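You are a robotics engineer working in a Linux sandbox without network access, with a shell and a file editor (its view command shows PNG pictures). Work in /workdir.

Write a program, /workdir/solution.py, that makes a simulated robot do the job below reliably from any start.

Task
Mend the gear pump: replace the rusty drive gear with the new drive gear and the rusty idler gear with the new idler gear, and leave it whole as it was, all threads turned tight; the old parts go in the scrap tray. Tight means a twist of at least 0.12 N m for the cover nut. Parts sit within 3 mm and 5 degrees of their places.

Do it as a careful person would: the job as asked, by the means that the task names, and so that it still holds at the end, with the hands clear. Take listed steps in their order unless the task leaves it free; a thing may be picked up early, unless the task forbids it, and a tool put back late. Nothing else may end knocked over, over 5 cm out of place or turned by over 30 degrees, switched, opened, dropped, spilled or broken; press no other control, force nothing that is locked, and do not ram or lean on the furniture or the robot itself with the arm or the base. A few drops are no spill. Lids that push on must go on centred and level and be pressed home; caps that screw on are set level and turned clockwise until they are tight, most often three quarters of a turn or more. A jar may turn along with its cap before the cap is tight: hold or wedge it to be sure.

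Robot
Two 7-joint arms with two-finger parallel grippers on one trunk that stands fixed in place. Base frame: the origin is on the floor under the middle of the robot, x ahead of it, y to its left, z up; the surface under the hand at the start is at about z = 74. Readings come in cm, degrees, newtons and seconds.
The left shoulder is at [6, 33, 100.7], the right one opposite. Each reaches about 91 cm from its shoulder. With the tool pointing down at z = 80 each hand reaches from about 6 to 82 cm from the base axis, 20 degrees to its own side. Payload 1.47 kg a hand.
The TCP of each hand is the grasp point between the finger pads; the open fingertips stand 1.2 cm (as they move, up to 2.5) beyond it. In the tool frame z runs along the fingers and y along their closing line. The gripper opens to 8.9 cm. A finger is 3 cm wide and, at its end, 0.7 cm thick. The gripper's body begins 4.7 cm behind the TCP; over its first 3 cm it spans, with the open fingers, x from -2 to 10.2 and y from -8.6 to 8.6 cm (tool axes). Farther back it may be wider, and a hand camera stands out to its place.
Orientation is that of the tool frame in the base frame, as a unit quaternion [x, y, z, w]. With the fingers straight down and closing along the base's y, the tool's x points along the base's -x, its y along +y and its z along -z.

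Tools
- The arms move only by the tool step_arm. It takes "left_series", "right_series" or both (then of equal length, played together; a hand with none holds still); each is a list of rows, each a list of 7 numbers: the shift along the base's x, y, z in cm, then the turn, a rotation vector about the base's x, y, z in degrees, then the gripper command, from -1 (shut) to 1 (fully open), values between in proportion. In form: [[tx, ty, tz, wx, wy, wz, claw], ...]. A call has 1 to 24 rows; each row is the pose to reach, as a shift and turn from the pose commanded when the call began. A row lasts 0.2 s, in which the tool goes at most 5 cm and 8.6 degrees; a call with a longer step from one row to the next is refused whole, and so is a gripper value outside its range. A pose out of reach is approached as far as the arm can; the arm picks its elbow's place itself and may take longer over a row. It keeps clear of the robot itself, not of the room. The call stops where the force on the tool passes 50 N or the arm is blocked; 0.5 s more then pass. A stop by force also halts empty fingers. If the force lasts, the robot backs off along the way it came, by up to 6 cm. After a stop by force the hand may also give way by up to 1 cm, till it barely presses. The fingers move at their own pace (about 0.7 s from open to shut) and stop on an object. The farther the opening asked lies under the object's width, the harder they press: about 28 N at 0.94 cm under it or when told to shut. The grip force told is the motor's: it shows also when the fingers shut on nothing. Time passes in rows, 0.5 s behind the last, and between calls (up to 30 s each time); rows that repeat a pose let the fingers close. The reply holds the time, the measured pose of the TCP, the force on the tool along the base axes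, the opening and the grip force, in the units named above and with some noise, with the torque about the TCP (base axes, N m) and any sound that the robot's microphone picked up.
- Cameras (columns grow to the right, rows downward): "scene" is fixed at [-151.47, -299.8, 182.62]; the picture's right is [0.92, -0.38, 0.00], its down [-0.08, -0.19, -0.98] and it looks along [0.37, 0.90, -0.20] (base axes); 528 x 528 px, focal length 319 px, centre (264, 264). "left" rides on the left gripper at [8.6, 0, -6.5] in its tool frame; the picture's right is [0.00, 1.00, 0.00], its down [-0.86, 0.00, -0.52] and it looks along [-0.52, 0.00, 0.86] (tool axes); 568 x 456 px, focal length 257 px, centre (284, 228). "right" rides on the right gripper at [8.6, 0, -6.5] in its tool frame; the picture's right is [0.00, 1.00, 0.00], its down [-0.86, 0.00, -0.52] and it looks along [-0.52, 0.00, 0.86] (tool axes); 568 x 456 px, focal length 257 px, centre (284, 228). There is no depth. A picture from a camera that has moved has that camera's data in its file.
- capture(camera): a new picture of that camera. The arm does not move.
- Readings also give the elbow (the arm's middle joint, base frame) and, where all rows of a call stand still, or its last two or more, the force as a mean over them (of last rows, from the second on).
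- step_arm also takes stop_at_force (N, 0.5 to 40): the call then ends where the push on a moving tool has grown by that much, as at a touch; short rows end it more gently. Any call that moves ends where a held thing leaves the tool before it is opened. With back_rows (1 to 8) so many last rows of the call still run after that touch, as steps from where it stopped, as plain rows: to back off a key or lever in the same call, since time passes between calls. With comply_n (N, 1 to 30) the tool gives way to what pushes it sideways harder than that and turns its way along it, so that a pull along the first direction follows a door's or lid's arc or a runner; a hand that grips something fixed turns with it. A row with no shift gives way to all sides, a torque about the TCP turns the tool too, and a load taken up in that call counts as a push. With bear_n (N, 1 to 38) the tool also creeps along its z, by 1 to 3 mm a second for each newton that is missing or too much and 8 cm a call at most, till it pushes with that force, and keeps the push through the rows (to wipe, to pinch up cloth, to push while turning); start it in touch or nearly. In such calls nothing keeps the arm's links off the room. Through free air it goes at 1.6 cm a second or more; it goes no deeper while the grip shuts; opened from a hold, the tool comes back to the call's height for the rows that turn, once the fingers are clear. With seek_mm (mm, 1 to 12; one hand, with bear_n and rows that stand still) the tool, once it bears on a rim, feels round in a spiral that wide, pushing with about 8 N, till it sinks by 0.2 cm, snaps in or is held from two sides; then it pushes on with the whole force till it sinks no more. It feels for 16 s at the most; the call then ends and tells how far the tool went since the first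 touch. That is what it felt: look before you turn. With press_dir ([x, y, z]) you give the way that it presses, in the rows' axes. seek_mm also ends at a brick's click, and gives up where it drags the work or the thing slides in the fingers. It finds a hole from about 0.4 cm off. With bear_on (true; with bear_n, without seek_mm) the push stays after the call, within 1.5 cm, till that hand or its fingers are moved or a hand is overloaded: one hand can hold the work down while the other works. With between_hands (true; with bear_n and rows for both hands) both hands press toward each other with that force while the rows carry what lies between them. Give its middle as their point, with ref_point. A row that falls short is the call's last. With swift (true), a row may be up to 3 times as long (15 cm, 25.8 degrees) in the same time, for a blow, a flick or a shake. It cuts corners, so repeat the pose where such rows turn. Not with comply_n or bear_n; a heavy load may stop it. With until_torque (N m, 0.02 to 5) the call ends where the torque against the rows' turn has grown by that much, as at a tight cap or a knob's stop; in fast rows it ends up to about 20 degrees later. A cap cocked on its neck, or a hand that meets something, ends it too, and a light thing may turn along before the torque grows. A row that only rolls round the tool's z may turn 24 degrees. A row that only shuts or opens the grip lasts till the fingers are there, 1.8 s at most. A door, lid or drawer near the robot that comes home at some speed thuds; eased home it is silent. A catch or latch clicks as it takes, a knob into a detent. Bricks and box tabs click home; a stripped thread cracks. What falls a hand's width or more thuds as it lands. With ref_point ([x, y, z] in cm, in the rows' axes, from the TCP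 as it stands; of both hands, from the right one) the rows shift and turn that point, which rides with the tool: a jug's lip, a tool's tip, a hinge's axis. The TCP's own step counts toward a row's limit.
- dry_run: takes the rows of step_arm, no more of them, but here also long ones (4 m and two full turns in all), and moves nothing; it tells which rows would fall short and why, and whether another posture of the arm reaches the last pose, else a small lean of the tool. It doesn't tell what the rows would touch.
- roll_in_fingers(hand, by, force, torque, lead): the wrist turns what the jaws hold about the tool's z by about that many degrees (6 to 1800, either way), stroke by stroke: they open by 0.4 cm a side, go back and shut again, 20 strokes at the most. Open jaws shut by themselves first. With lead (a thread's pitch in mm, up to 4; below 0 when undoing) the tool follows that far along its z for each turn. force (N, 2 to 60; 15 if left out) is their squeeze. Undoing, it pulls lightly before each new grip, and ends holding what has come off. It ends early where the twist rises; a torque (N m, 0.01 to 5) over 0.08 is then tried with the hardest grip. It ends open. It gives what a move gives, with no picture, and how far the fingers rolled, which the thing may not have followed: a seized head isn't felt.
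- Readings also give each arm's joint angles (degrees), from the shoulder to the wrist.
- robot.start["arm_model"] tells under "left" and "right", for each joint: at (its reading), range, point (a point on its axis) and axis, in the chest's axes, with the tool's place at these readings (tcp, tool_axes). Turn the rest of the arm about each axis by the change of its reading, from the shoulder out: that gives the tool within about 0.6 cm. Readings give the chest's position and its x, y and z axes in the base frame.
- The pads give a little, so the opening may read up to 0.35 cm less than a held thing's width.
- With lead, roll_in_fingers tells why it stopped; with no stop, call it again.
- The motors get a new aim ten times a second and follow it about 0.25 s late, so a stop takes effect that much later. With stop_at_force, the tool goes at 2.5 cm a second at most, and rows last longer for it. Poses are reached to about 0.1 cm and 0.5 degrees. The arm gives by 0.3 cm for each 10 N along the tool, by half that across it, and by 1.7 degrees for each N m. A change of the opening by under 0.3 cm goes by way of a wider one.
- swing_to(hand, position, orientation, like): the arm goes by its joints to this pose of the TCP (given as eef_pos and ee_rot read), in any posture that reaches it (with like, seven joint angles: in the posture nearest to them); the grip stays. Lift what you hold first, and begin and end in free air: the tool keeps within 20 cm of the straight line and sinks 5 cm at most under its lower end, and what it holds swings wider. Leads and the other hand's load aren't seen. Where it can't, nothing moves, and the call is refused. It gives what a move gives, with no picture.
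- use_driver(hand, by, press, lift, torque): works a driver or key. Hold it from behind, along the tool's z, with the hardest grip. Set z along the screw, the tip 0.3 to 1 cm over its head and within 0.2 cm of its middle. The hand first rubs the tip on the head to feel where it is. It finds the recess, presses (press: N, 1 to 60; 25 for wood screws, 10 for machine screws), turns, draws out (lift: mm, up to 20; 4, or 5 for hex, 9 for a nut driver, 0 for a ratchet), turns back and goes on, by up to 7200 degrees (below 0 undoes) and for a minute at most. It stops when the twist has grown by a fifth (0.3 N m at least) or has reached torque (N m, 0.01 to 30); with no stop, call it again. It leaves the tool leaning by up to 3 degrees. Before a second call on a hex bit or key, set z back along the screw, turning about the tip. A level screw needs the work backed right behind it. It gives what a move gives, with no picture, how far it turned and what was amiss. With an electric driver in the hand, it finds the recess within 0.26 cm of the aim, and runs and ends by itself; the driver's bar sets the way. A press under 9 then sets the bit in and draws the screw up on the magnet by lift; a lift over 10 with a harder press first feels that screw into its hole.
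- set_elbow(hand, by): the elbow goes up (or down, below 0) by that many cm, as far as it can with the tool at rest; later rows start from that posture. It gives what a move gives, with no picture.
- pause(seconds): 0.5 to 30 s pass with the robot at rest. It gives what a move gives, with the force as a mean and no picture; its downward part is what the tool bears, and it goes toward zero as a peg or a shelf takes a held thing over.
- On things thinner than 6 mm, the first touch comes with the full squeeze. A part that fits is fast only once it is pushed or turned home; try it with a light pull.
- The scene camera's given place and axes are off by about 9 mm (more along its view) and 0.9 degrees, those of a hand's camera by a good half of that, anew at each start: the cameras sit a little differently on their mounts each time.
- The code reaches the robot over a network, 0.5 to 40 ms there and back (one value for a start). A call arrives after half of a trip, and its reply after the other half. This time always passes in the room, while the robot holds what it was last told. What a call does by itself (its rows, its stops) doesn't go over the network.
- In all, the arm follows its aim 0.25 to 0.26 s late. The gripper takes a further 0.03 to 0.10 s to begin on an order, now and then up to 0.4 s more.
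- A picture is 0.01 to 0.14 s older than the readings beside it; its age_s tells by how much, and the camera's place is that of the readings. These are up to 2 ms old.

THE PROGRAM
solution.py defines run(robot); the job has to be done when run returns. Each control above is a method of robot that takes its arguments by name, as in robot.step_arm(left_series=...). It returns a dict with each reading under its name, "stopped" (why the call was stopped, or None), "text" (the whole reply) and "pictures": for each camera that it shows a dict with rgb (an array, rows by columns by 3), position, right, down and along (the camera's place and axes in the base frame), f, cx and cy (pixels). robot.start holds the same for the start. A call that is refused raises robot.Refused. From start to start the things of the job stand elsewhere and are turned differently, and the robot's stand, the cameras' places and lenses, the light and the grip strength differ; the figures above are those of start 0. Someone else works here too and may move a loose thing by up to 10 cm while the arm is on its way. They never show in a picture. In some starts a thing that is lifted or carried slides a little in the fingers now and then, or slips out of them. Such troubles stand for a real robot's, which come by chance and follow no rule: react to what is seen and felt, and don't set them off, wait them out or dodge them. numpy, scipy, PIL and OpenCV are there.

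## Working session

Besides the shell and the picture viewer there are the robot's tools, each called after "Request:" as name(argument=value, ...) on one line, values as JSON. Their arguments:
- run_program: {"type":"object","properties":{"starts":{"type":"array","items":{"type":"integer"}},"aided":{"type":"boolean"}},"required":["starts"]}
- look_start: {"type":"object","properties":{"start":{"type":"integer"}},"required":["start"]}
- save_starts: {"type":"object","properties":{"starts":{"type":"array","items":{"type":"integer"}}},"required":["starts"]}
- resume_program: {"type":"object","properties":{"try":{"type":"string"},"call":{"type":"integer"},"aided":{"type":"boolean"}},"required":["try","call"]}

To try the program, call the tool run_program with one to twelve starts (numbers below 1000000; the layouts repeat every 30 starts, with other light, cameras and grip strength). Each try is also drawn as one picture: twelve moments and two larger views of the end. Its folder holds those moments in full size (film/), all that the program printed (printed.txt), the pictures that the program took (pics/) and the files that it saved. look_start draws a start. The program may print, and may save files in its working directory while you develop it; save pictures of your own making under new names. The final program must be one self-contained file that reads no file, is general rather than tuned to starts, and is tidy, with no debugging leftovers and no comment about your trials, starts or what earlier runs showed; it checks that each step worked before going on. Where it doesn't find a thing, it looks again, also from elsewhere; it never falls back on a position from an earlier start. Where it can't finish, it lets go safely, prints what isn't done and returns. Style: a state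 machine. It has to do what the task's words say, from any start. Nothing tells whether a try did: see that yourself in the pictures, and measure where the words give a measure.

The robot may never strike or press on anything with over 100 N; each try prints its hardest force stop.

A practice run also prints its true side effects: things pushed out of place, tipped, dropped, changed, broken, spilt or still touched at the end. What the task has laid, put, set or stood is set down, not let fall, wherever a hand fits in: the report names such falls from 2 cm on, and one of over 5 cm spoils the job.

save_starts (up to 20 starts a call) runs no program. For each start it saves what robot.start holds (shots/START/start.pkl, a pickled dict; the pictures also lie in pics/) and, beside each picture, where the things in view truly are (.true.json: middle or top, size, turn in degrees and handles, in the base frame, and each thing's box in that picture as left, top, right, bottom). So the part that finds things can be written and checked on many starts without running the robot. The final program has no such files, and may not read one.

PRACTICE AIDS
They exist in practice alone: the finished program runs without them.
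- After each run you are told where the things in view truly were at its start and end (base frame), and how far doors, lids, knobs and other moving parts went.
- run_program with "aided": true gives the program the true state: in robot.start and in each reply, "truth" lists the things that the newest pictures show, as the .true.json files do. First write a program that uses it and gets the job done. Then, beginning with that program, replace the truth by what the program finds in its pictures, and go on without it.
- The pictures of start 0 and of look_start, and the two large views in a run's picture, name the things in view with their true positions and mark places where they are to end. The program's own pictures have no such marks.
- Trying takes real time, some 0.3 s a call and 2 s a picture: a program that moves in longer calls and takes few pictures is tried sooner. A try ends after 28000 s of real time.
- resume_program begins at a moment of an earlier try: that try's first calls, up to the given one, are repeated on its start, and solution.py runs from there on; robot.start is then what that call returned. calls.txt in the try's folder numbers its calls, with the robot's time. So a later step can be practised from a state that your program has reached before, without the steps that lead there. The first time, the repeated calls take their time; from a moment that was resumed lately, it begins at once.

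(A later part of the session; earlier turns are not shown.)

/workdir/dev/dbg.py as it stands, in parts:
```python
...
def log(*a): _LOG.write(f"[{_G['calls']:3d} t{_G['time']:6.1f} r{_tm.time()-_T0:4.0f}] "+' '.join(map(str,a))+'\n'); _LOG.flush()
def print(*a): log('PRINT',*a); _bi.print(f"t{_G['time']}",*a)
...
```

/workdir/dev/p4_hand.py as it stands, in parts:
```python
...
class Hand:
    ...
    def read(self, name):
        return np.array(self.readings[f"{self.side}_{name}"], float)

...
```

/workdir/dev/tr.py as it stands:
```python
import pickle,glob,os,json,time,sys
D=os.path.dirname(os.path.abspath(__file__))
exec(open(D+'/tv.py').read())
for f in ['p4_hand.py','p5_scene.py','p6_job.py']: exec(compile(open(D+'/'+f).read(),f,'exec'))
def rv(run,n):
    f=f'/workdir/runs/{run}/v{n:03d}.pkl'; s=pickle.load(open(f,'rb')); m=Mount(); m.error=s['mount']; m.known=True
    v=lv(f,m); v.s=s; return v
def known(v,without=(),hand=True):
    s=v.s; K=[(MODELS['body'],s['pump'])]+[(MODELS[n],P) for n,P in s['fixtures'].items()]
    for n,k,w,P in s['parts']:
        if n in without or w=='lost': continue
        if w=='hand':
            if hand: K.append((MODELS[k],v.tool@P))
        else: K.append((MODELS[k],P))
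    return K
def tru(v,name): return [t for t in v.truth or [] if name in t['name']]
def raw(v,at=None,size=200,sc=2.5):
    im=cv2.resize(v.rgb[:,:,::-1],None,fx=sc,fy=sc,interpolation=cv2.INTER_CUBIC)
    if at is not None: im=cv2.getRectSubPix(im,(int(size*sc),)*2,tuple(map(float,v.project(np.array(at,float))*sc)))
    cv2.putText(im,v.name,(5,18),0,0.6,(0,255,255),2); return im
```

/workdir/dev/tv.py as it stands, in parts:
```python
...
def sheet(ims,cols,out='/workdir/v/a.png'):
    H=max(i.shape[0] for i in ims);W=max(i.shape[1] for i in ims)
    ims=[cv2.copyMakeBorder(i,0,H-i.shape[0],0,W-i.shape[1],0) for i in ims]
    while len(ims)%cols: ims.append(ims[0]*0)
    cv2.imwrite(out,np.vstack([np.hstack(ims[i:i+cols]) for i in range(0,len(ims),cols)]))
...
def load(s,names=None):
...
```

View /workdir/v/a.png

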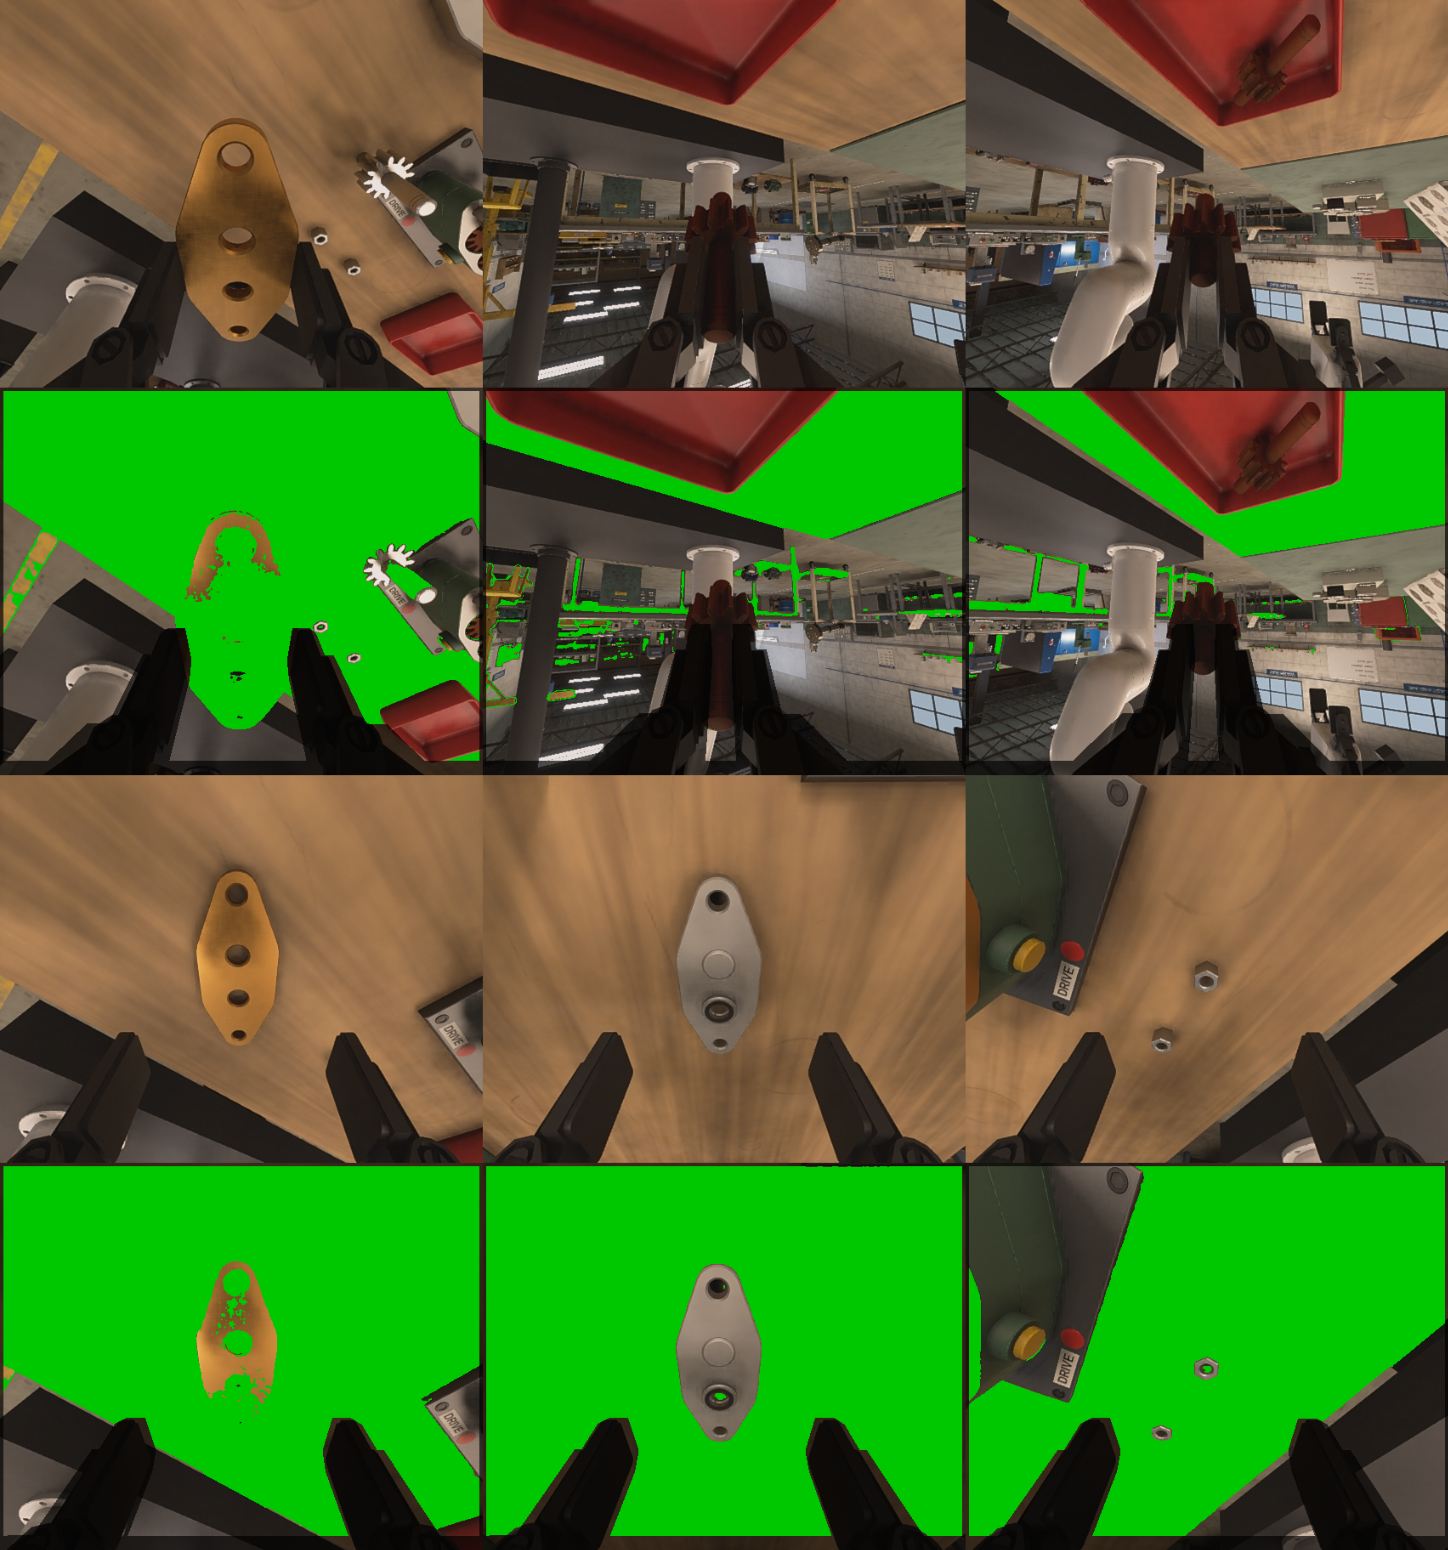

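```bash
cd /workdir/dev; cat t5.py t6.py; cat > t8.py <<'E'
exec(open('/workdir/dev/tr.py').read())
def grad(v):
    s=cv2.GaussianBlur(np.log(v.smooth+20),(0,0),0.9)
    return np.sqrt(sum((cv2.Sobel(s,cv2.CV_32F,*d,scale=.125)**2).sum(2) for d in((1,0),(0,1))))
ims=[]
V=[rv('013_start4',n) for n in (22,31,37,6)]
for s in (1,8,18,23,27,28,37,70):
    W,T=load(s); k=list(W); V.append(W[k[0]]); 
for v in V:
    g=grad(v); inner=ndimage.binary_erosion(v.wood,iterations=6)
    print(v.name,np.percentile(g[inner],[50,90,99,99.9]))
    m=v.rgb[:,:,::-1].copy(); m[v.wood&(g<0.045)]=(0,200,0); m[v.open_sky==0]//=3; ims.append(m)
sheet([cv2.resize(i,None,fx=.8,fy=.8) for i in ims],4)
E
python3 t8.py
```

```text
from tv import *
ims=[]
for s in [1,37,70,18,23,28,27,8]:
    V,T=load(s); c=np.r_[T['pump cover']['centre'][:2],74]; t=time.time()
    l=T['leaflet']; Rz=rot(Z*(l['yaw']+90))
    tr={'tray':(T['scrap tray']['centre'],T['scrap tray']['yaw']+90),'rack':(c+[7,-26,0],0),'leaflet':(np.r_[l['centre'][:2],74]-Rz[:,0]*19.3/2,l['yaw']+90)}
    W=[V[n] for n in ('sL','sR','L0','R0')]; K={'pump':pose(c)}; out=[]
    for n in tr:
        P,sc=find_fixture(n,W,c+([22,0,0] if n=='leaflet' else [0,-5,0]),36); K[n]=P
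        out.append(n+' %4.1f %4.0f %.2f'%(flat_distance(P[:3,3],tr[n][0]),wrap(heading(P[:3,1])-90-tr[n][1]),sc))
    print(s,' | '.join(out),round(time.time()-t),flush=True)
    known=[(MODELS[n],P) for n,P in K.items()]
    W=[V[n] for n in ('sL','sR','L0','L1','L2','L3','R0','R1','R2','R3')]
    S=strangers(W,known,74); print('   ',[(p[:2].tolist(),round(float(w),2)) for p,w in S],[(T[k]['centre'],T[k]['tilt']) for k in T if 'new' in k])
    pickle.dump((K,S),open(f'k{s}.pkl','wb'))
    ims.append(draw(V['R0'],known,0.9))
sheet(ims,4)
from tv import *
ims=[]
for s in [1,37,70,18,23,28,27,8]:
    V,T=load(s); K,_=pickle.load(open(f'k{s}.pkl','rb'))
    known=[(MODELS[n],P) for n,P in K.items()]
    W=[V[n] for n in ('sL','sR','L0','L1','L2','L3','R0','R1','R2','R3')]
    S=strangers(W,known,74); print(s,[(p[:2].tolist(),round(float(w),2)) for p,w in S])
    for kind in ('drive','idler'):
        g=T[f'new {kind} gear']; print('  true',kind,g['centre'],g['tilt'],g['yaw'])
        p=min((p for p,w in S),key=lambda p:flat_distance(p,g['centre']))
        U=[v for n,v in V.items() if n.startswith(kind)]
        t=time.time(); R=find_gear(U,p,2.0,known)
        for k2,(P,sc,ev) in R.items():
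            off=(GEAR_TOP[k2]-GEAR_FOOT)/2
            print('     ',k2,apply(P,[0,0,off]),'tilt %.0f az %.0f'%(angle_between(P[:3,2],Z),heading(P[:3,2])),'ph %.1f'%(wrap(heading(P[:3,0])-g['yaw'],30)),'%.2f %.0f'%(sc,ev),round(time.time()-t,1))
            if k2==kind: ims+=[draw(v,[(MODELS[k2],P)],1.5,crop=170,text=f'{s} {sc:.2f}') for v in U[:2]]
sheet(ims,8)
v022 [0.01  0.028 0.155 0.375]
v031 [0.007 0.018 0.062 0.258]
v037 [0.008 0.02  0.045 0.13 ]
v006 [0.012 0.029 0.06  0.122]
L0 [0.01  0.027 0.052 0.109]
L0 [0.01  0.025 0.045 0.075]
L0 [0.01  0.025 0.05  0.094]
L0 [0.01  0.026 0.054 0.14 ]
L0 [0.01  0.028 0.06  0.162]
L0 [0.01  0.025 0.043 0.078]
L0 [0.01  0.025 0.053 0.115]
L0 [0.01  0.026 0.052 0.097]
```

View /workdir/v/a.png

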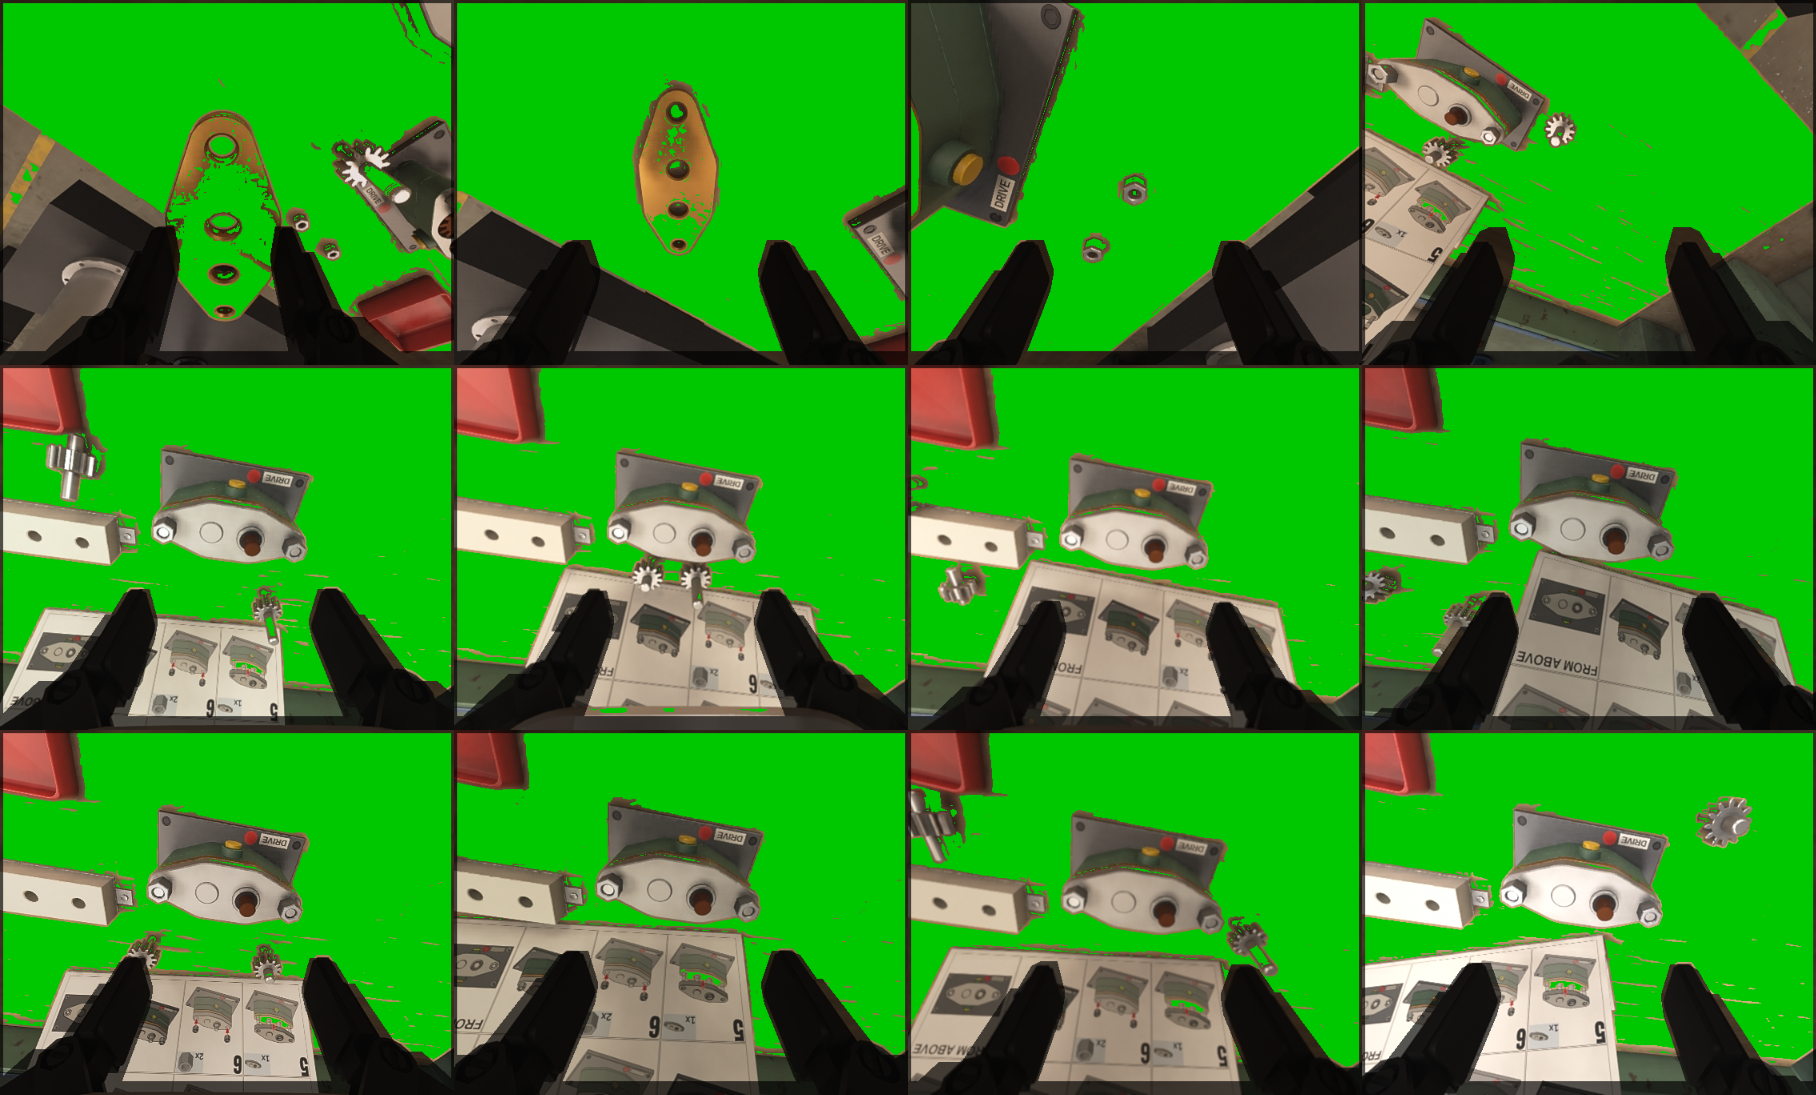

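```bash
cd /workdir/dev; wc -l *.py; cat build.sh; cat p0_head.py p1_models.py p2_vision.py
```

```text
     7 a1.py
     9 a2.py
    13 a3.py
    42 ba.py
    96 dbg.py
    12 e1.py
    20 e2.py
    46 e3.py
    39 e4.py
    54 e5.py
    10 e6.py
    77 fake.py
    54 geo.py
    53 lib0.py
    14 mont.py
    22 ortho.py
    83 p0_head.py
   220 p1_models.py
   210 p2_vision.py
   168 p3_find.py
   249 p4_hand.py
   121 p5_scene.py
   479 p6_job.py
    17 t1.py
    12 t2.py
    12 t3.py
    14 t4.py
    17 t5.py
    17 t6.py
     6 t7.py
    13 t8.py
    20 tr.py
    53 tv.py
    22 x1.py
    32 x2.py
  2333 total
#!/bin/bash
# usage: build.sh [final|dev] [state.b64] [extra.py]
cd /workdir/dev
cat p0_head.py p1_models.py p2_vision.py p3_find.py p4_hand.py p5_scene.py p6_job.py > ../solution.py
if [ "$1" != final ]; then cat dbg.py >> ../solution.py
  [ -n "$2" ] && [ "$2" != - ] && echo "BLOB='$(cat $2)'" >> ../solution.py
  [ -n "$3" ] && cat $3 >> ../solution.py
fi
cd /tmp && python3 -c "exec(compile(open('/workdir/solution.py').read(),'s','exec'))" && echo built
"""Mend the gear pump: swap both rusty gears for the new ones and close it up again.

Lengths are in cm, angles in degrees, forces in newtons. A pose is a 4 x 4 matrix.
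"""
from collections import namedtuple
from functools import cached_property, lru_cache

import cv2
import numpy as np
from scipy import ndimage
from scipy.optimize import least_squares
from scipy.spatial.transform import Rotation

# ------------------------------------------------------------------ geometry

X, Y, Z = np.eye(3)


def unit(v):
    v = np.asarray(v, float)
    return v / np.maximum(np.linalg.norm(v, axis=-1, keepdims=True), 1e-9)


def rot(vector):
    return Rotation.from_rotvec(vector, degrees=True).as_matrix()


def rotvec(matrix):
    return Rotation.from_matrix(matrix[:3, :3]).as_rotvec(degrees=True)


def pose(place=(0, 0, 0), turn=np.eye(3)):
    out = np.eye(4)
    out[:3, :3], out[:3, 3] = turn, place
    return out


def inv(p):
    return pose(-p[:3, :3].T @ p[:3, 3], p[:3, :3].T)


def apply(p, points):
    return np.asarray(points, float) @ p[:3, :3].T + p[:3, 3]


def shifted(p, by):
    return pose(p[:3, 3] + by, p[:3, :3])


def nudged(p, step):
    """Shift and turn a pose about its own origin, along the axes of its parent frame."""
    return pose(p[:3, 3] + step[:3], rot(step[3:6]) @ p[:3, :3])


def spun(p, angle):
    """Turn a pose about its own z axis."""
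    return p @ pose(turn=rot(Z * angle))


def heading(v):
    return float(np.degrees(np.arctan2(v[1], v[0])))


def compass(angle):
    return np.array([np.cos(np.radians(angle)), np.sin(np.radians(angle)), 0.0])


def angle_between(a, b):
    return float(np.degrees(np.arccos(np.clip(unit(a) @ unit(b), -1, 1))))


def wrap(angle, period=360.0):
    return (angle + period / 2) % period - period / 2


def flat_distance(a, b):
    return float(np.hypot(a[0] - b[0], a[1] - b[1]))


def swing(a, b):
    """The smallest rotation that takes direction a to direction b."""
    return rot(unit(np.cross(a, b)) * angle_between(a, b))


# -------------------------------------------------------------- part models

def circle(radius, x=0.0, y=0.0, corners=36):
    a = np.linspace(0, 2 * np.pi, corners, endpoint=False)
    return np.c_[x + radius * np.cos(a), y + radius * np.sin(a)]


def rectangle(x0, x1, y0, y1):
    return np.array([[x0, y0], [x1, y0], [x1, y1], [x0, y1]], float)


def hull(*outlines):
    return cv2.convexHull(np.vstack(outlines).astype(np.float32))[:, 0].astype(float)


def outward(outline):
    side = np.roll(outline, -1, 0) - outline
    return unit(np.c_[side[:, 1], -side[:, 0]])


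def resample(outline, spacing):
    """Evenly spaced points along a closed outline, with its direction at each."""
    loop = np.vstack([outline, outline[:1]])
    run = np.r_[0, np.cumsum(np.linalg.norm(np.diff(loop, axis=0), axis=1))]
    count = max(8, round(run[-1] / spacing))
    at = (np.arange(count) + 0.5) * run[-1] / count

    def along(s):
        return np.c_[np.interp(s % run[-1], run, loop[:, 0]), np.interp(s % run[-1], run, loop[:, 1])]

    chord = along(at + 0.07) - along(at - 0.07)
    straight = np.linalg.norm(chord, axis=1) > 0.125
    return along(at)[straight], unit(chord)[straight]


class Prism:
    """An outline with holes, drawn out along z. Height zero makes it a painted mark."""
    CELL = 0.02

    def __init__(self, outline, z0, z1, holes=(), spacing=0.25, creased=False, rims=(0, 1)):
        self.outline, self.z0, self.z1, self.creased, self.spacing = outline, z0, z1, creased, spacing
        self.normals = outward(outline)
        self.envelope = cv2.approxPolyDP(hull(outline).astype(np.float32), 0.04, True)[:, 0].astype(float)
        self.facets = outward(self.envelope)
        rims = [(resample(o, spacing), z) for o in (outline, *holes) for z in {(z0, z1)[k] for k in rims}]
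        self.points = np.vstack([np.c_[p, np.full(len(p), z)] for (p, _), z in rims])
        self.tangents = np.vstack([np.c_[t, np.zeros(len(t))] for (_, t), _ in rims])
        self.corner = outline.min(0) - 0.1
        size = np.ceil((outline.max(0) + 0.1 - self.corner) / self.CELL).astype(int)
        filled = np.zeros(size[::-1], np.uint8)
        for shape, value in [(outline, 1)] + [(h, 0) for h in holes]:
            cv2.fillPoly(filled, [np.round((shape - self.corner) / self.CELL).astype(np.int32)], value)
        self.solid = cv2.erode(filled, np.ones((5, 5), np.uint8)) > 0

    @property
    def corners(self):
        return np.array([(x, y, z) for x, y in self.envelope for z in (self.z0, self.z1)])

    def distance(self, points):
        """About how far points lie outside the prism's envelope."""
        aside = (points[:, :2] @ self.facets.T - (self.facets * self.envelope).sum(1)).max(1)
        above = np.maximum(self.z0 - points[:, 2], points[:, 2] - self.z1)
        return np.hypot(aside.clip(0), above.clip(0)) + np.maximum(aside, above).clip(None, 0)

    def edges(self, eye):
        facing = np.einsum("ij,ij->i", self.normals, eye[:2] - self.outline) > 0
        upright = self.outline if self.creased else self.outline[facing != np.roll(facing, 1)]
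        levels = np.arange(self.z0 + 0.15, self.z1 - 0.1, max(self.spacing, 0.25))
        sides = np.c_[np.repeat(upright, len(levels), 0), np.tile(levels, len(upright))]
        return np.vstack([self.points, sides]), np.vstack([self.tangents, np.tile(Z, (len(sides), 1))])

    def hides(self, points, eye):
        hidden = np.zeros(len(points), bool)
        if self.z1 - self.z0 < 0.08:
            return hidden
        ray = eye - points
        ray[np.abs(ray) < 1e-6] = 1e-6
        low = np.r_[self.corner, self.z0 + 0.03]
        high = np.r_[self.outline.max(0), self.z1 - 0.03]
        a, b = (low - points) / ray, (high - points) / ray
        enter = np.minimum(a, b).max(1).clip(0, None)
        leave = np.maximum(a, b).min(1).clip(None, 1)
        k = np.flatnonzero(enter < leave)
        steps = enter[k, None] + (leave - enter)[k, None] * np.linspace(0.0, 1.0, 24)
        cells = ((points[k, None, :2] + steps[..., None] * ray[k, None, :2] - self.corner) / self.CELL + 0.5)
        cells = cells.astype(int).clip(0, np.array(self.solid.shape[::-1]) - 1)
        hidden[k] = self.solid[cells[..., 1], cells[..., 0]].any(1)
        return hidden


class Model:
    """A rigid part made of prisms. Screens hide edges but show none of their own.

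    With elbow_room, edges of different prisms that look closer than so many pixels are left out.
    The hands keep clear of its solids, by an extra margin where its pose is only roughly known.
    """

    def __init__(self, prisms, screens=(), elbow_room=0.0, solids=(), margin=0.0):
        self.prisms, self.screens, self.elbow_room, self.margin = list(prisms), list(screens), elbow_room, margin
        self.solids = list(solids) or [p for p in self.prisms + self.screens if p.z1 > p.z0]
        self.corners = np.vstack([p.corners for p in self.solids])

    def gap(self, points, limit):
        """How near the points come to the part, if that is less than the limit."""
        reach = limit + self.margin
        near = points[((points > self.corners.min(0) - reach) & (points < self.corners.max(0) + reach)).all(1)]
        return min([reach] + [p.distance(near).min() for p in self.solids if len(near)]) - self.margin

    def hides(self, points, eye):
        return np.any([p.hides(points, eye) for p in self.prisms + self.screens], axis=0)

    def edges(self, eye, focal):
        parts = [p.edges(eye) for p in self.prisms]
        points, tangents = map(np.vstack, zip(*parts))
        seen = ~self.hides(points, eye)
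        if self.elbow_room:
            owner = np.concatenate([np.full(len(p), k) for k, (p, _) in enumerate(parts)])[seen]
            rays, runs = unit(points[seen] - eye), tangents[seen]
            gaps = focal * (rays[:, None] - rays[None])
            aside = np.abs(np.einsum("ijk,ik->ij", gaps, unit(np.cross(rays, runs))))
            near = (aside < self.elbow_room) & (np.linalg.norm(gaps, axis=2) < 2 * self.elbow_room)
            seen[seen] = ~(near & (owner[:, None] != owner[None])).any(1)
        return points[seen], tangents[seen]


STUD_Y, BORE_Y = 5.8, 1.8
DECK_Z, STUD_Z = 6.5, 10.3
PLATE_H, COVER_H, NUT_H = 0.8, 1.6, 1.5
LID_Z = DECK_Z + PLATE_H + COVER_H
NUT_FLATS, PITCH = 1.7, 0.15
SHAFT_R, TEETH_R, TEETH_H, JOURNAL = 0.7, 2.05, 2.0, 2.9
FLANGE_W = 5.6
TRAY_H, TRAY_FLOOR = 3.45, 0.4


def flange(grown=0.0):
    """The outline that the pump's body, wear plate and cover share."""
    return hull(*(circle(r + grown, 0, s * y, 72)
                  for r, y in ((FLANGE_W / 2, BORE_Y), (1.3, STUD_Y)) for s in (1, -1)))


FLANGE = flange()
HEXAGON = circle(NUT_FLATS / np.sqrt(3), corners=6)
STUD_HOLES = [circle(0.63, 0, s * STUD_Y) for s in (1, -1)]
TOOTH = [(1.42, 0.19), (1.62, 0.21), (1.80, 0.19), (1.94, 0.14), (TEETH_R, 0.08)]
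TEETH = np.array([(rot(Z * 30 * k) @ [np.sqrt(r * r - w * w), w, 0])[:2] for k in range(12)
                  for r, w in [(r, -w) for r, w in TOOTH] + TOOTH[::-1]])


def gear_model(foot, top, ends=True):
    """The origin is the middle of the teeth; z runs to the end that is up in the pump."""
    shafts = [Prism(circle(SHAFT_R), z0, z1, spacing=0.2, rims=rims)
              for z0, z1, rims in ((0.1 - foot, -TEETH_H / 2, [1]), (TEETH_H / 2, top - 0.1, [0]))]
    tips = [Prism(circle(SHAFT_R - 0.05), z, z, spacing=0.2) for z in (0.05 - foot, top - 0.05) if ends]
    return Model([Prism(TEETH, -TEETH_H / 2, TEETH_H / 2, spacing=0.2), *shafts, *tips])


def pump_model():
    """The closed pump. The origin is on the bench, and y runs from the idler to the drive gear."""
    marks = [circle(0.48, x, y) for x in (-4.1, 4.1) for y in (-7.59, 7.59)]
    marks += [circle(0.76, -4.01, 2.07), rectangle(-4.73, -3.48, 3.13, 6.6)]
    return Model([Prism(rectangle(-4.92, 4.92, -8.46, 8.46), 0, 0, spacing=0.5),
                  Prism(rectangle(-5, 5, -8.49, 8.49), 0.92, 0.92, spacing=0.7),
                  *(Prism(m, 1.02, 1.02, spacing=0.3) for m in marks),
                  Prism(FLANGE, 1.0, 1.0, spacing=0.5),
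                  Prism(flange(-0.04), LID_Z - 0.09, LID_Z - 0.09, spacing=0.4),
                  Prism(circle(1.02, 0, BORE_Y), LID_Z + 0.5, LID_Z + 0.5)],
                 [Prism(rectangle(-4.92, 4.92, -8.46, 8.46), 0, 0.92), Prism(flange(-0.03), 1.0, LID_Z - 0.1),
                  Prism(rectangle(-4.2, 4.2, -1.1, 1.1), 4.3, 6.45),
                  Prism(circle(0.8, 0, BORE_Y), LID_Z, LID_Z + 2.3),
                  *(Prism(circle(1.1, 0, s * STUD_Y), LID_Z, LID_Z + NUT_H) for s in (1, -1))], elbow_room=3.0)


def body_model():
    """The pump without its loose parts."""
    pockets = [circle(2.2, 0, s * BORE_Y) for s in (1, -1)]
    return Model([Prism(FLANGE, DECK_Z - TEETH_H, DECK_Z, pockets)],
                 [Prism(FLANGE, 1.0, DECK_Z - TEETH_H), Prism(rectangle(-5, 5, -8.5, 8.5), 0, 1.0),
                  Prism(rectangle(-4.2, 4.2, -1.1, 1.1), 4.3, 6.45),
                  *(Prism(circle(0.5, 0, s * STUD_Y), DECK_Z, STUD_Z) for s in (1, -1))])


def leaflet_model():
    """The leaflet's board, with x running up from the middle of its lower edge."""
    panels = [rectangle(x0, x1, y, y + 10.1) for x0, x1 in ((0.85, 14.0), (14.0, 27.3))
              for y in (-20.2, -10.1, 0.0, 10.1)]
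    marks = panels[::2] + [rectangle(4.0, 9.3, -19.8, -10.7), rectangle(0.1, 29.7, -21, 21)]
    return Model([Prism(m, 0, 0, spacing=0.8) for m in marks],
                 solids=[Prism(marks[-1], -5, 0), Prism(rectangle(2.5, 20, -21, 21), -17.5, -5)], margin=0.8)


def tray_model():
    rim = hull(*(circle(1.0, x, y) for x in (-5.45, 5.45) for y in (-7.9, 7.9)))
    walls = [rectangle(x, x + 0.4, -9, 9) for x in (-6.5, 6.1)] + [rectangle(-6.5, 6.5, y, y + 0.4) for y in (-9, 8.6)]
    return Model([Prism(rim, TRAY_H, TRAY_H, spacing=0.5), Prism(rim, 0, 0, spacing=1.0)],
                 [Prism(w, 0, TRAY_H - 0.05) for w in walls] + [Prism(rim, 0, TRAY_FLOOR)], margin=0.1)


GEAR_TOP = {"drive": 5.6, "idler": 2.9}
GEAR_FOOT = TEETH_H / 2 + JOURNAL
MODELS = {
    "pump": pump_model(),
    "body": body_model(),
    "drive": gear_model(GEAR_FOOT, GEAR_TOP["drive"]),
    "idler": gear_model(GEAR_FOOT, GEAR_TOP["idler"]),
    "gear": gear_model(GEAR_TOP["idler"], GEAR_TOP["idler"], ends=False),
    "tray": tray_model(),
    "rack": Model([Prism(rectangle(-2.8, 2.8, -11.35, 11.35), 0, 3.5,
                         [circle(0.8, 0, y) for y in (-8.25, -2.75, 2.75, 8.25)], spacing=0.6, creased=True)],
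                  [Prism(rectangle(-1, 1, -13.2, 13.2), 0, 0.4)], margin=0.1),
    "leaflet": leaflet_model(),
    "nut": Model([Prism(0.976 * HEXAGON, 0.035, NUT_H - 0.035, [circle(0.53)], spacing=0.15, creased=True)],
                 solids=[Prism(HEXAGON, 0, NUT_H)]),
    "plate": Model([Prism(FLANGE, 0, PLATE_H, STUD_HOLES + [circle(0.83, 0, s * BORE_Y) for s in (1, -1)])]),
    "cover": Model([Prism(FLANGE, 0, COVER_H, STUD_HOLES),
                    Prism(circle(1.05, 0, BORE_Y), COVER_H + 0.5, COVER_H + 0.5, spacing=0.15),
                    Prism(circle(1.03, 0, -BORE_Y), COVER_H + 0.1, COVER_H + 0.1)]),
}


# ------------------------------------------------------------------- vision

CAMERA = pose((8.64, -0.03, -6.52), np.array([[0, 1, 0], [-0.856, 0, -0.517], [-0.517, 0, 0.856]]).T)
CAMERA[:3, :3] = rot(rotvec(CAMERA))


def fingertip(opening):
    """How far the fingertips stand beyond the tool's grasp point."""
    return float(np.interp(opening, [0, 2, 4, 5, 6, 7, 8, 8.9], [2.47, 2.5, 2.41, 2.29, 2.11, 1.88, 1.58, 1.24]))


def sample(image, uv):
    uv = np.asarray(uv, np.float32)
    flat = uv.reshape(-1, 2)
    padded = np.zeros((-(-max(len(flat), 1) // 256) * 256, 2), np.float32)
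    padded[:len(flat)] = flat
    out = cv2.remap(image, padded.reshape(-1, 256, 2), None, cv2.INTER_LINEAR, borderMode=cv2.BORDER_REPLICATE)
    return out.reshape(-1, *image.shape[2:])[:len(flat)].reshape(*uv.shape[:-1], *image.shape[2:])


class Mount:
    """How a hand camera truly sits, relative to the place that the robot reports for it."""

    def __init__(self):
        self.error = np.eye(4)
        self.known = False


class View:
    """One picture of a hand camera."""
    BINS = 8

    def __init__(self, picture, mount, opening):
        self.rgb = np.ascontiguousarray(picture["rgb"])
        self.smooth = cv2.GaussianBlur(self.rgb.astype(np.float32), (0, 0), 0.7)
        self.focal = picture["f"]
        self.centre = np.array([picture["cx"], picture["cy"]]) - 0.5
        axes = np.array([picture["right"], picture["down"], picture["along"]]).T
        self.reported = pose(picture["position"], rot(rotvec(axes)))
        self.tool = self.reported @ inv(CAMERA)
        self.mount, self.opening = mount, opening
        self.open_sky = self._beside_fingers()
        self._responses = {}
        red, green, blue = np.moveaxis(np.log(cv2.GaussianBlur(self.smooth, (0, 0), 0.8) + 8), 2, 0)
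        self.warmth, self.purple = red - blue, red + blue - 2 * green
        self.smooth *= 160 / max(np.percentile(self.smooth[..., 1][self.open_sky > 0], 70), 60)

    @property
    def camera(self):
        return self.reported @ self.mount.error

    def pixels(self, points):
        """Where points given in the camera's frame lie in the picture."""
        return self.focal * points[..., :2] / np.maximum(points[..., 2:], 0.5) + self.centre

    def project(self, points):
        return self.pixels(apply(inv(self.camera), points))

    def cast(self, uv, level):
        """Where the rays through pixels meet a level plane."""
        uv = np.asarray(uv, float)
        rays = np.concatenate([(uv - self.centre) / self.focal, np.ones((*uv.shape[:-1], 1))], -1)
        rays = rays @ self.camera[:3, :3].T
        eye = self.camera[:3, 3]
        return eye + rays * (level - eye[2]) / np.minimum(rays[..., 2:], -0.05)

    def usable(self, uv):
        return sample(self.open_sky, uv) > 0

    def _beside_fingers(self):
        mask = np.full(self.rgb.shape[:2], 255, np.uint8)
        to_camera = inv(CAMERA @ self.mount.error)
        for block in finger_blocks(self.opening):
            corners = self.pixels(apply(to_camera, block))
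            cv2.fillConvexPoly(mask, np.round(hull(corners)).astype(np.int32), 0)
        mask[[0, -1]], mask[:, [0, -1]], mask[-14:] = 0, 0, 0
        margin = 7 if self.mount.known else 21
        return (cv2.erode(mask, np.ones((margin, margin), np.uint8)) > 0).astype(np.uint8)

    @cached_property
    def wood(self):
        """The pixels that have the colour of the bench top."""
        likely = (self.open_sky > 0) & (self.warmth > 0.35) & (np.abs(self.purple) < 0.3)
        if not likely.any():
            return likely
        warmth, purple = np.median(self.warmth[likely]), np.median(self.purple[likely])
        like = (self.warmth > 0.7 * warmth) & (np.abs(self.purple - purple * self.warmth / warmth) < 0.16)
        return like & (self.open_sky > 0)

    def covered(self, things, margin):
        """The pixels that lie on or near these things."""
        mask = np.zeros(self.rgb.shape[:2], np.uint8)
        for model, where in things:
            for solid in model.solids:
                uv = self.project(apply(where, solid.corners))
                cv2.fillConvexPoly(mask, np.round(hull(uv)).astype(np.int32), 1)
        return cv2.dilate(mask, np.ones((2 * margin + 1, 2 * margin + 1), np.uint8)) > 0

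    def responses(self, blur):
        """For each edge direction, how much a pixel looks like it lies on such an edge (0 on average)."""
        if blur not in self._responses:
            gx, gy = (cv2.Sobel(self.smooth, cv2.CV_32F, *d, scale=0.125) for d in ((1, 0), (0, 1)))
            xx, yy, xy = (gx * gx).sum(2), (gy * gy).sum(2), (gx * gy).sum(2)
            twice = np.arctan2(2 * xy, xx - yy)
            strength = np.sqrt(xx + yy)
            strength = strength ** 2 / (strength ** 2 + 7.0 ** 2) * self.open_sky
            maps = []
            for k in range(self.BINS):
                agree = np.cos(twice - 2 * np.pi * k / self.BINS)
                maps.append(cv2.GaussianBlur((strength * agree).astype(np.float32), (0, 0), blur))
            self._responses[blur] = np.stack(maps)
        return self._responses[blur]

    def outline(self, model, placed, others=()):
        """The model's visible edge points, with their pixels and the edge's normal there."""
        to_camera = inv(self.camera) @ placed
        points, tangents = model.edges(inv(to_camera)[:3, 3], self.focal)
        seen = apply(to_camera, points)[:, 2] > 2
        for other, where in others:
            local = inv(where) @ placed
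            seen &= ~other.hides(apply(local, points), apply(inv(where), self.camera[:3, 3]))
        uv = self.pixels(apply(to_camera, points))
        run = unit(self.pixels(apply(to_camera, points + 0.01 * tangents)) - uv)
        return points[seen], uv[seen], np.c_[-run[seen, 1], run[seen, 0]]

    def nearest_edges(self, uv, normals, reach):
        """Along each normal, the offset of the best edge within reach, and its quality from 0 to 1."""
        s = np.arange(-reach - 1.0, reach + 1.01, 0.5)
        across = np.c_[-normals[:, 1], normals[:, 0]]
        line = uv[:, None] + s[None, :, None] * normals[:, None]
        left, middle, right = (sample(self.smooth, line + k * across[:, None]) for k in (-1, 0, 1))
        profile = (left + middle + right) / 3
        slope = np.linalg.norm(profile[:, 2:] - profile[:, :-2], axis=2)
        skew = np.linalg.norm(right - left, axis=2)[:, 2:-2] / 2
        before, here, after = slope[:, :-2], slope[:, 1:-1], slope[:, 2:]
        quality = here ** 2 / (here ** 2 + 6.0 ** 2 + 4 * skew ** 2) * ((here >= before) & (here > after))
        worth = quality * here ** 0.25 * np.exp(-0.5 * (s[2:-2] / (0.7 * reach)) ** 2)
        k, best = np.arange(len(uv)), worth.argmax(1)
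        bend = np.minimum(before[k, best] - 2 * here[k, best] + after[k, best], -1e-6)
        offset = s[2:-2][best] + (0.25 * (before[k, best] - after[k, best]) / bend).clip(-0.25, 0.25)
        return offset, quality[k, best] * self.usable(uv) * self.usable(uv + offset[:, None] * normals)


def finger_blocks(opening):
    """Convex blocks that enclose each finger and its links, in the tool's frame."""
    gap, tip = opening / 2, fingertip(opening)
    sections = [[(gap, gap + 0.6, 1.1, tip), (gap, gap + 0.65, 1.5, tip - 0.7), (gap, gap + 0.7, 1.5, tip - 5.6)],
                [(gap + 0.5, gap + 1.15, 1.2, tip - 1.7), (gap + 0.5, gap + 1.3, 1.2, tip - 5.6)],
                [(gap + 0.7, gap + 1.8, 1.4, tip - 4.5), (gap + 0.5, gap + 2.2, 1.4, tip - 5.6),
                 (1.2 + 0.33 * gap, 0.45 * gap + 5.6, 1.4, -6.5)]]
    return [np.array([(sx * x, side * y, z) for y0, y1, x, z in section for y in (y0, y1) for sx in (1, -1)])
            for section in sections for side in (1, -1)]


def adjust(model, views, place, slack, reaches, others=(), first=0.0):
    """Find the numbers q for which the model at place(q, view) lies on the pictures' edges.

    slack tells how far each number may be from 0. Returns q and the share of edges that agree.
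    """
    slack = np.asarray(slack, float)
    q = np.zeros(len(slack)) + first
    steps = np.diag(np.minimum(slack, 1.0) * 1e-3)
    for reach in reaches:
        matches = []
        for view in views:
            points, uv, normals = view.outline(model, place(q, view), others)
            offset, quality = view.nearest_edges(uv, normals, reach)
            k = quality > 0.15
            matches.append((view, points[k], uv[k] + offset[k, None] * normals[k], normals[k], quality[k]))

        def misses(at):
            return np.concatenate([((v.pixels(apply(inv(v.camera) @ place(at, v), p)) - goal) * n).sum(1)
                                   for v, p, goal, n, _ in matches])

        quality = np.concatenate([m[4] for m in matches])
        miss = misses(q)
        slopes = np.stack([(misses(q + d) - miss) / d.sum() for d in steps], 1)
        change = np.zeros(len(q))
        for _ in range(4):
            weight = quality / (1 + ((miss + slopes @ change) / (0.3 * reach)) ** 2) ** 2
            normal = slopes.T @ (slopes * weight[:, None]) + np.diag(slack ** -2.0)
            change = -np.linalg.solve(normal, slopes.T @ (weight * miss) + q / slack ** 2)
        q = q + change
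    return q, agreement(model, views, lambda view: place(q, view), others)


def agreement(model, views, place, others=()):
    """The share of the model's visible edges that the pictures confirm."""
    good, count = 0.0, 0.0
    for view in views:
        _, uv, normals = view.outline(model, place(view), others)
        offset, quality = view.nearest_edges(uv, normals, 2.0)
        good += (quality * np.exp(-0.5 * (offset / 0.9) ** 2)).sum()
        count += view.usable(uv).sum() + 0.1 * len(uv)
    return good / max(count, 20.0)


FREE = (1.0, 1.0, 1.0, 10.0, 10.0, 10.0)
LEVEL = (1.0, 1.0, 0.02, 0.05, 0.05, 10.0)


def fit(model, views, start, slack=FREE, reaches=(4, 3, 2, 2, 1.5), others=(), held=False):
    """Refine a part's pose: in the base frame, or in the tool's frame if it is held."""
    def place(q, view):
        return view.tool @ nudged(start, q) if held else nudged(start, q)

    q, score = adjust(model, views, place, slack, reaches, others)
    return nudged(start, q), score
```

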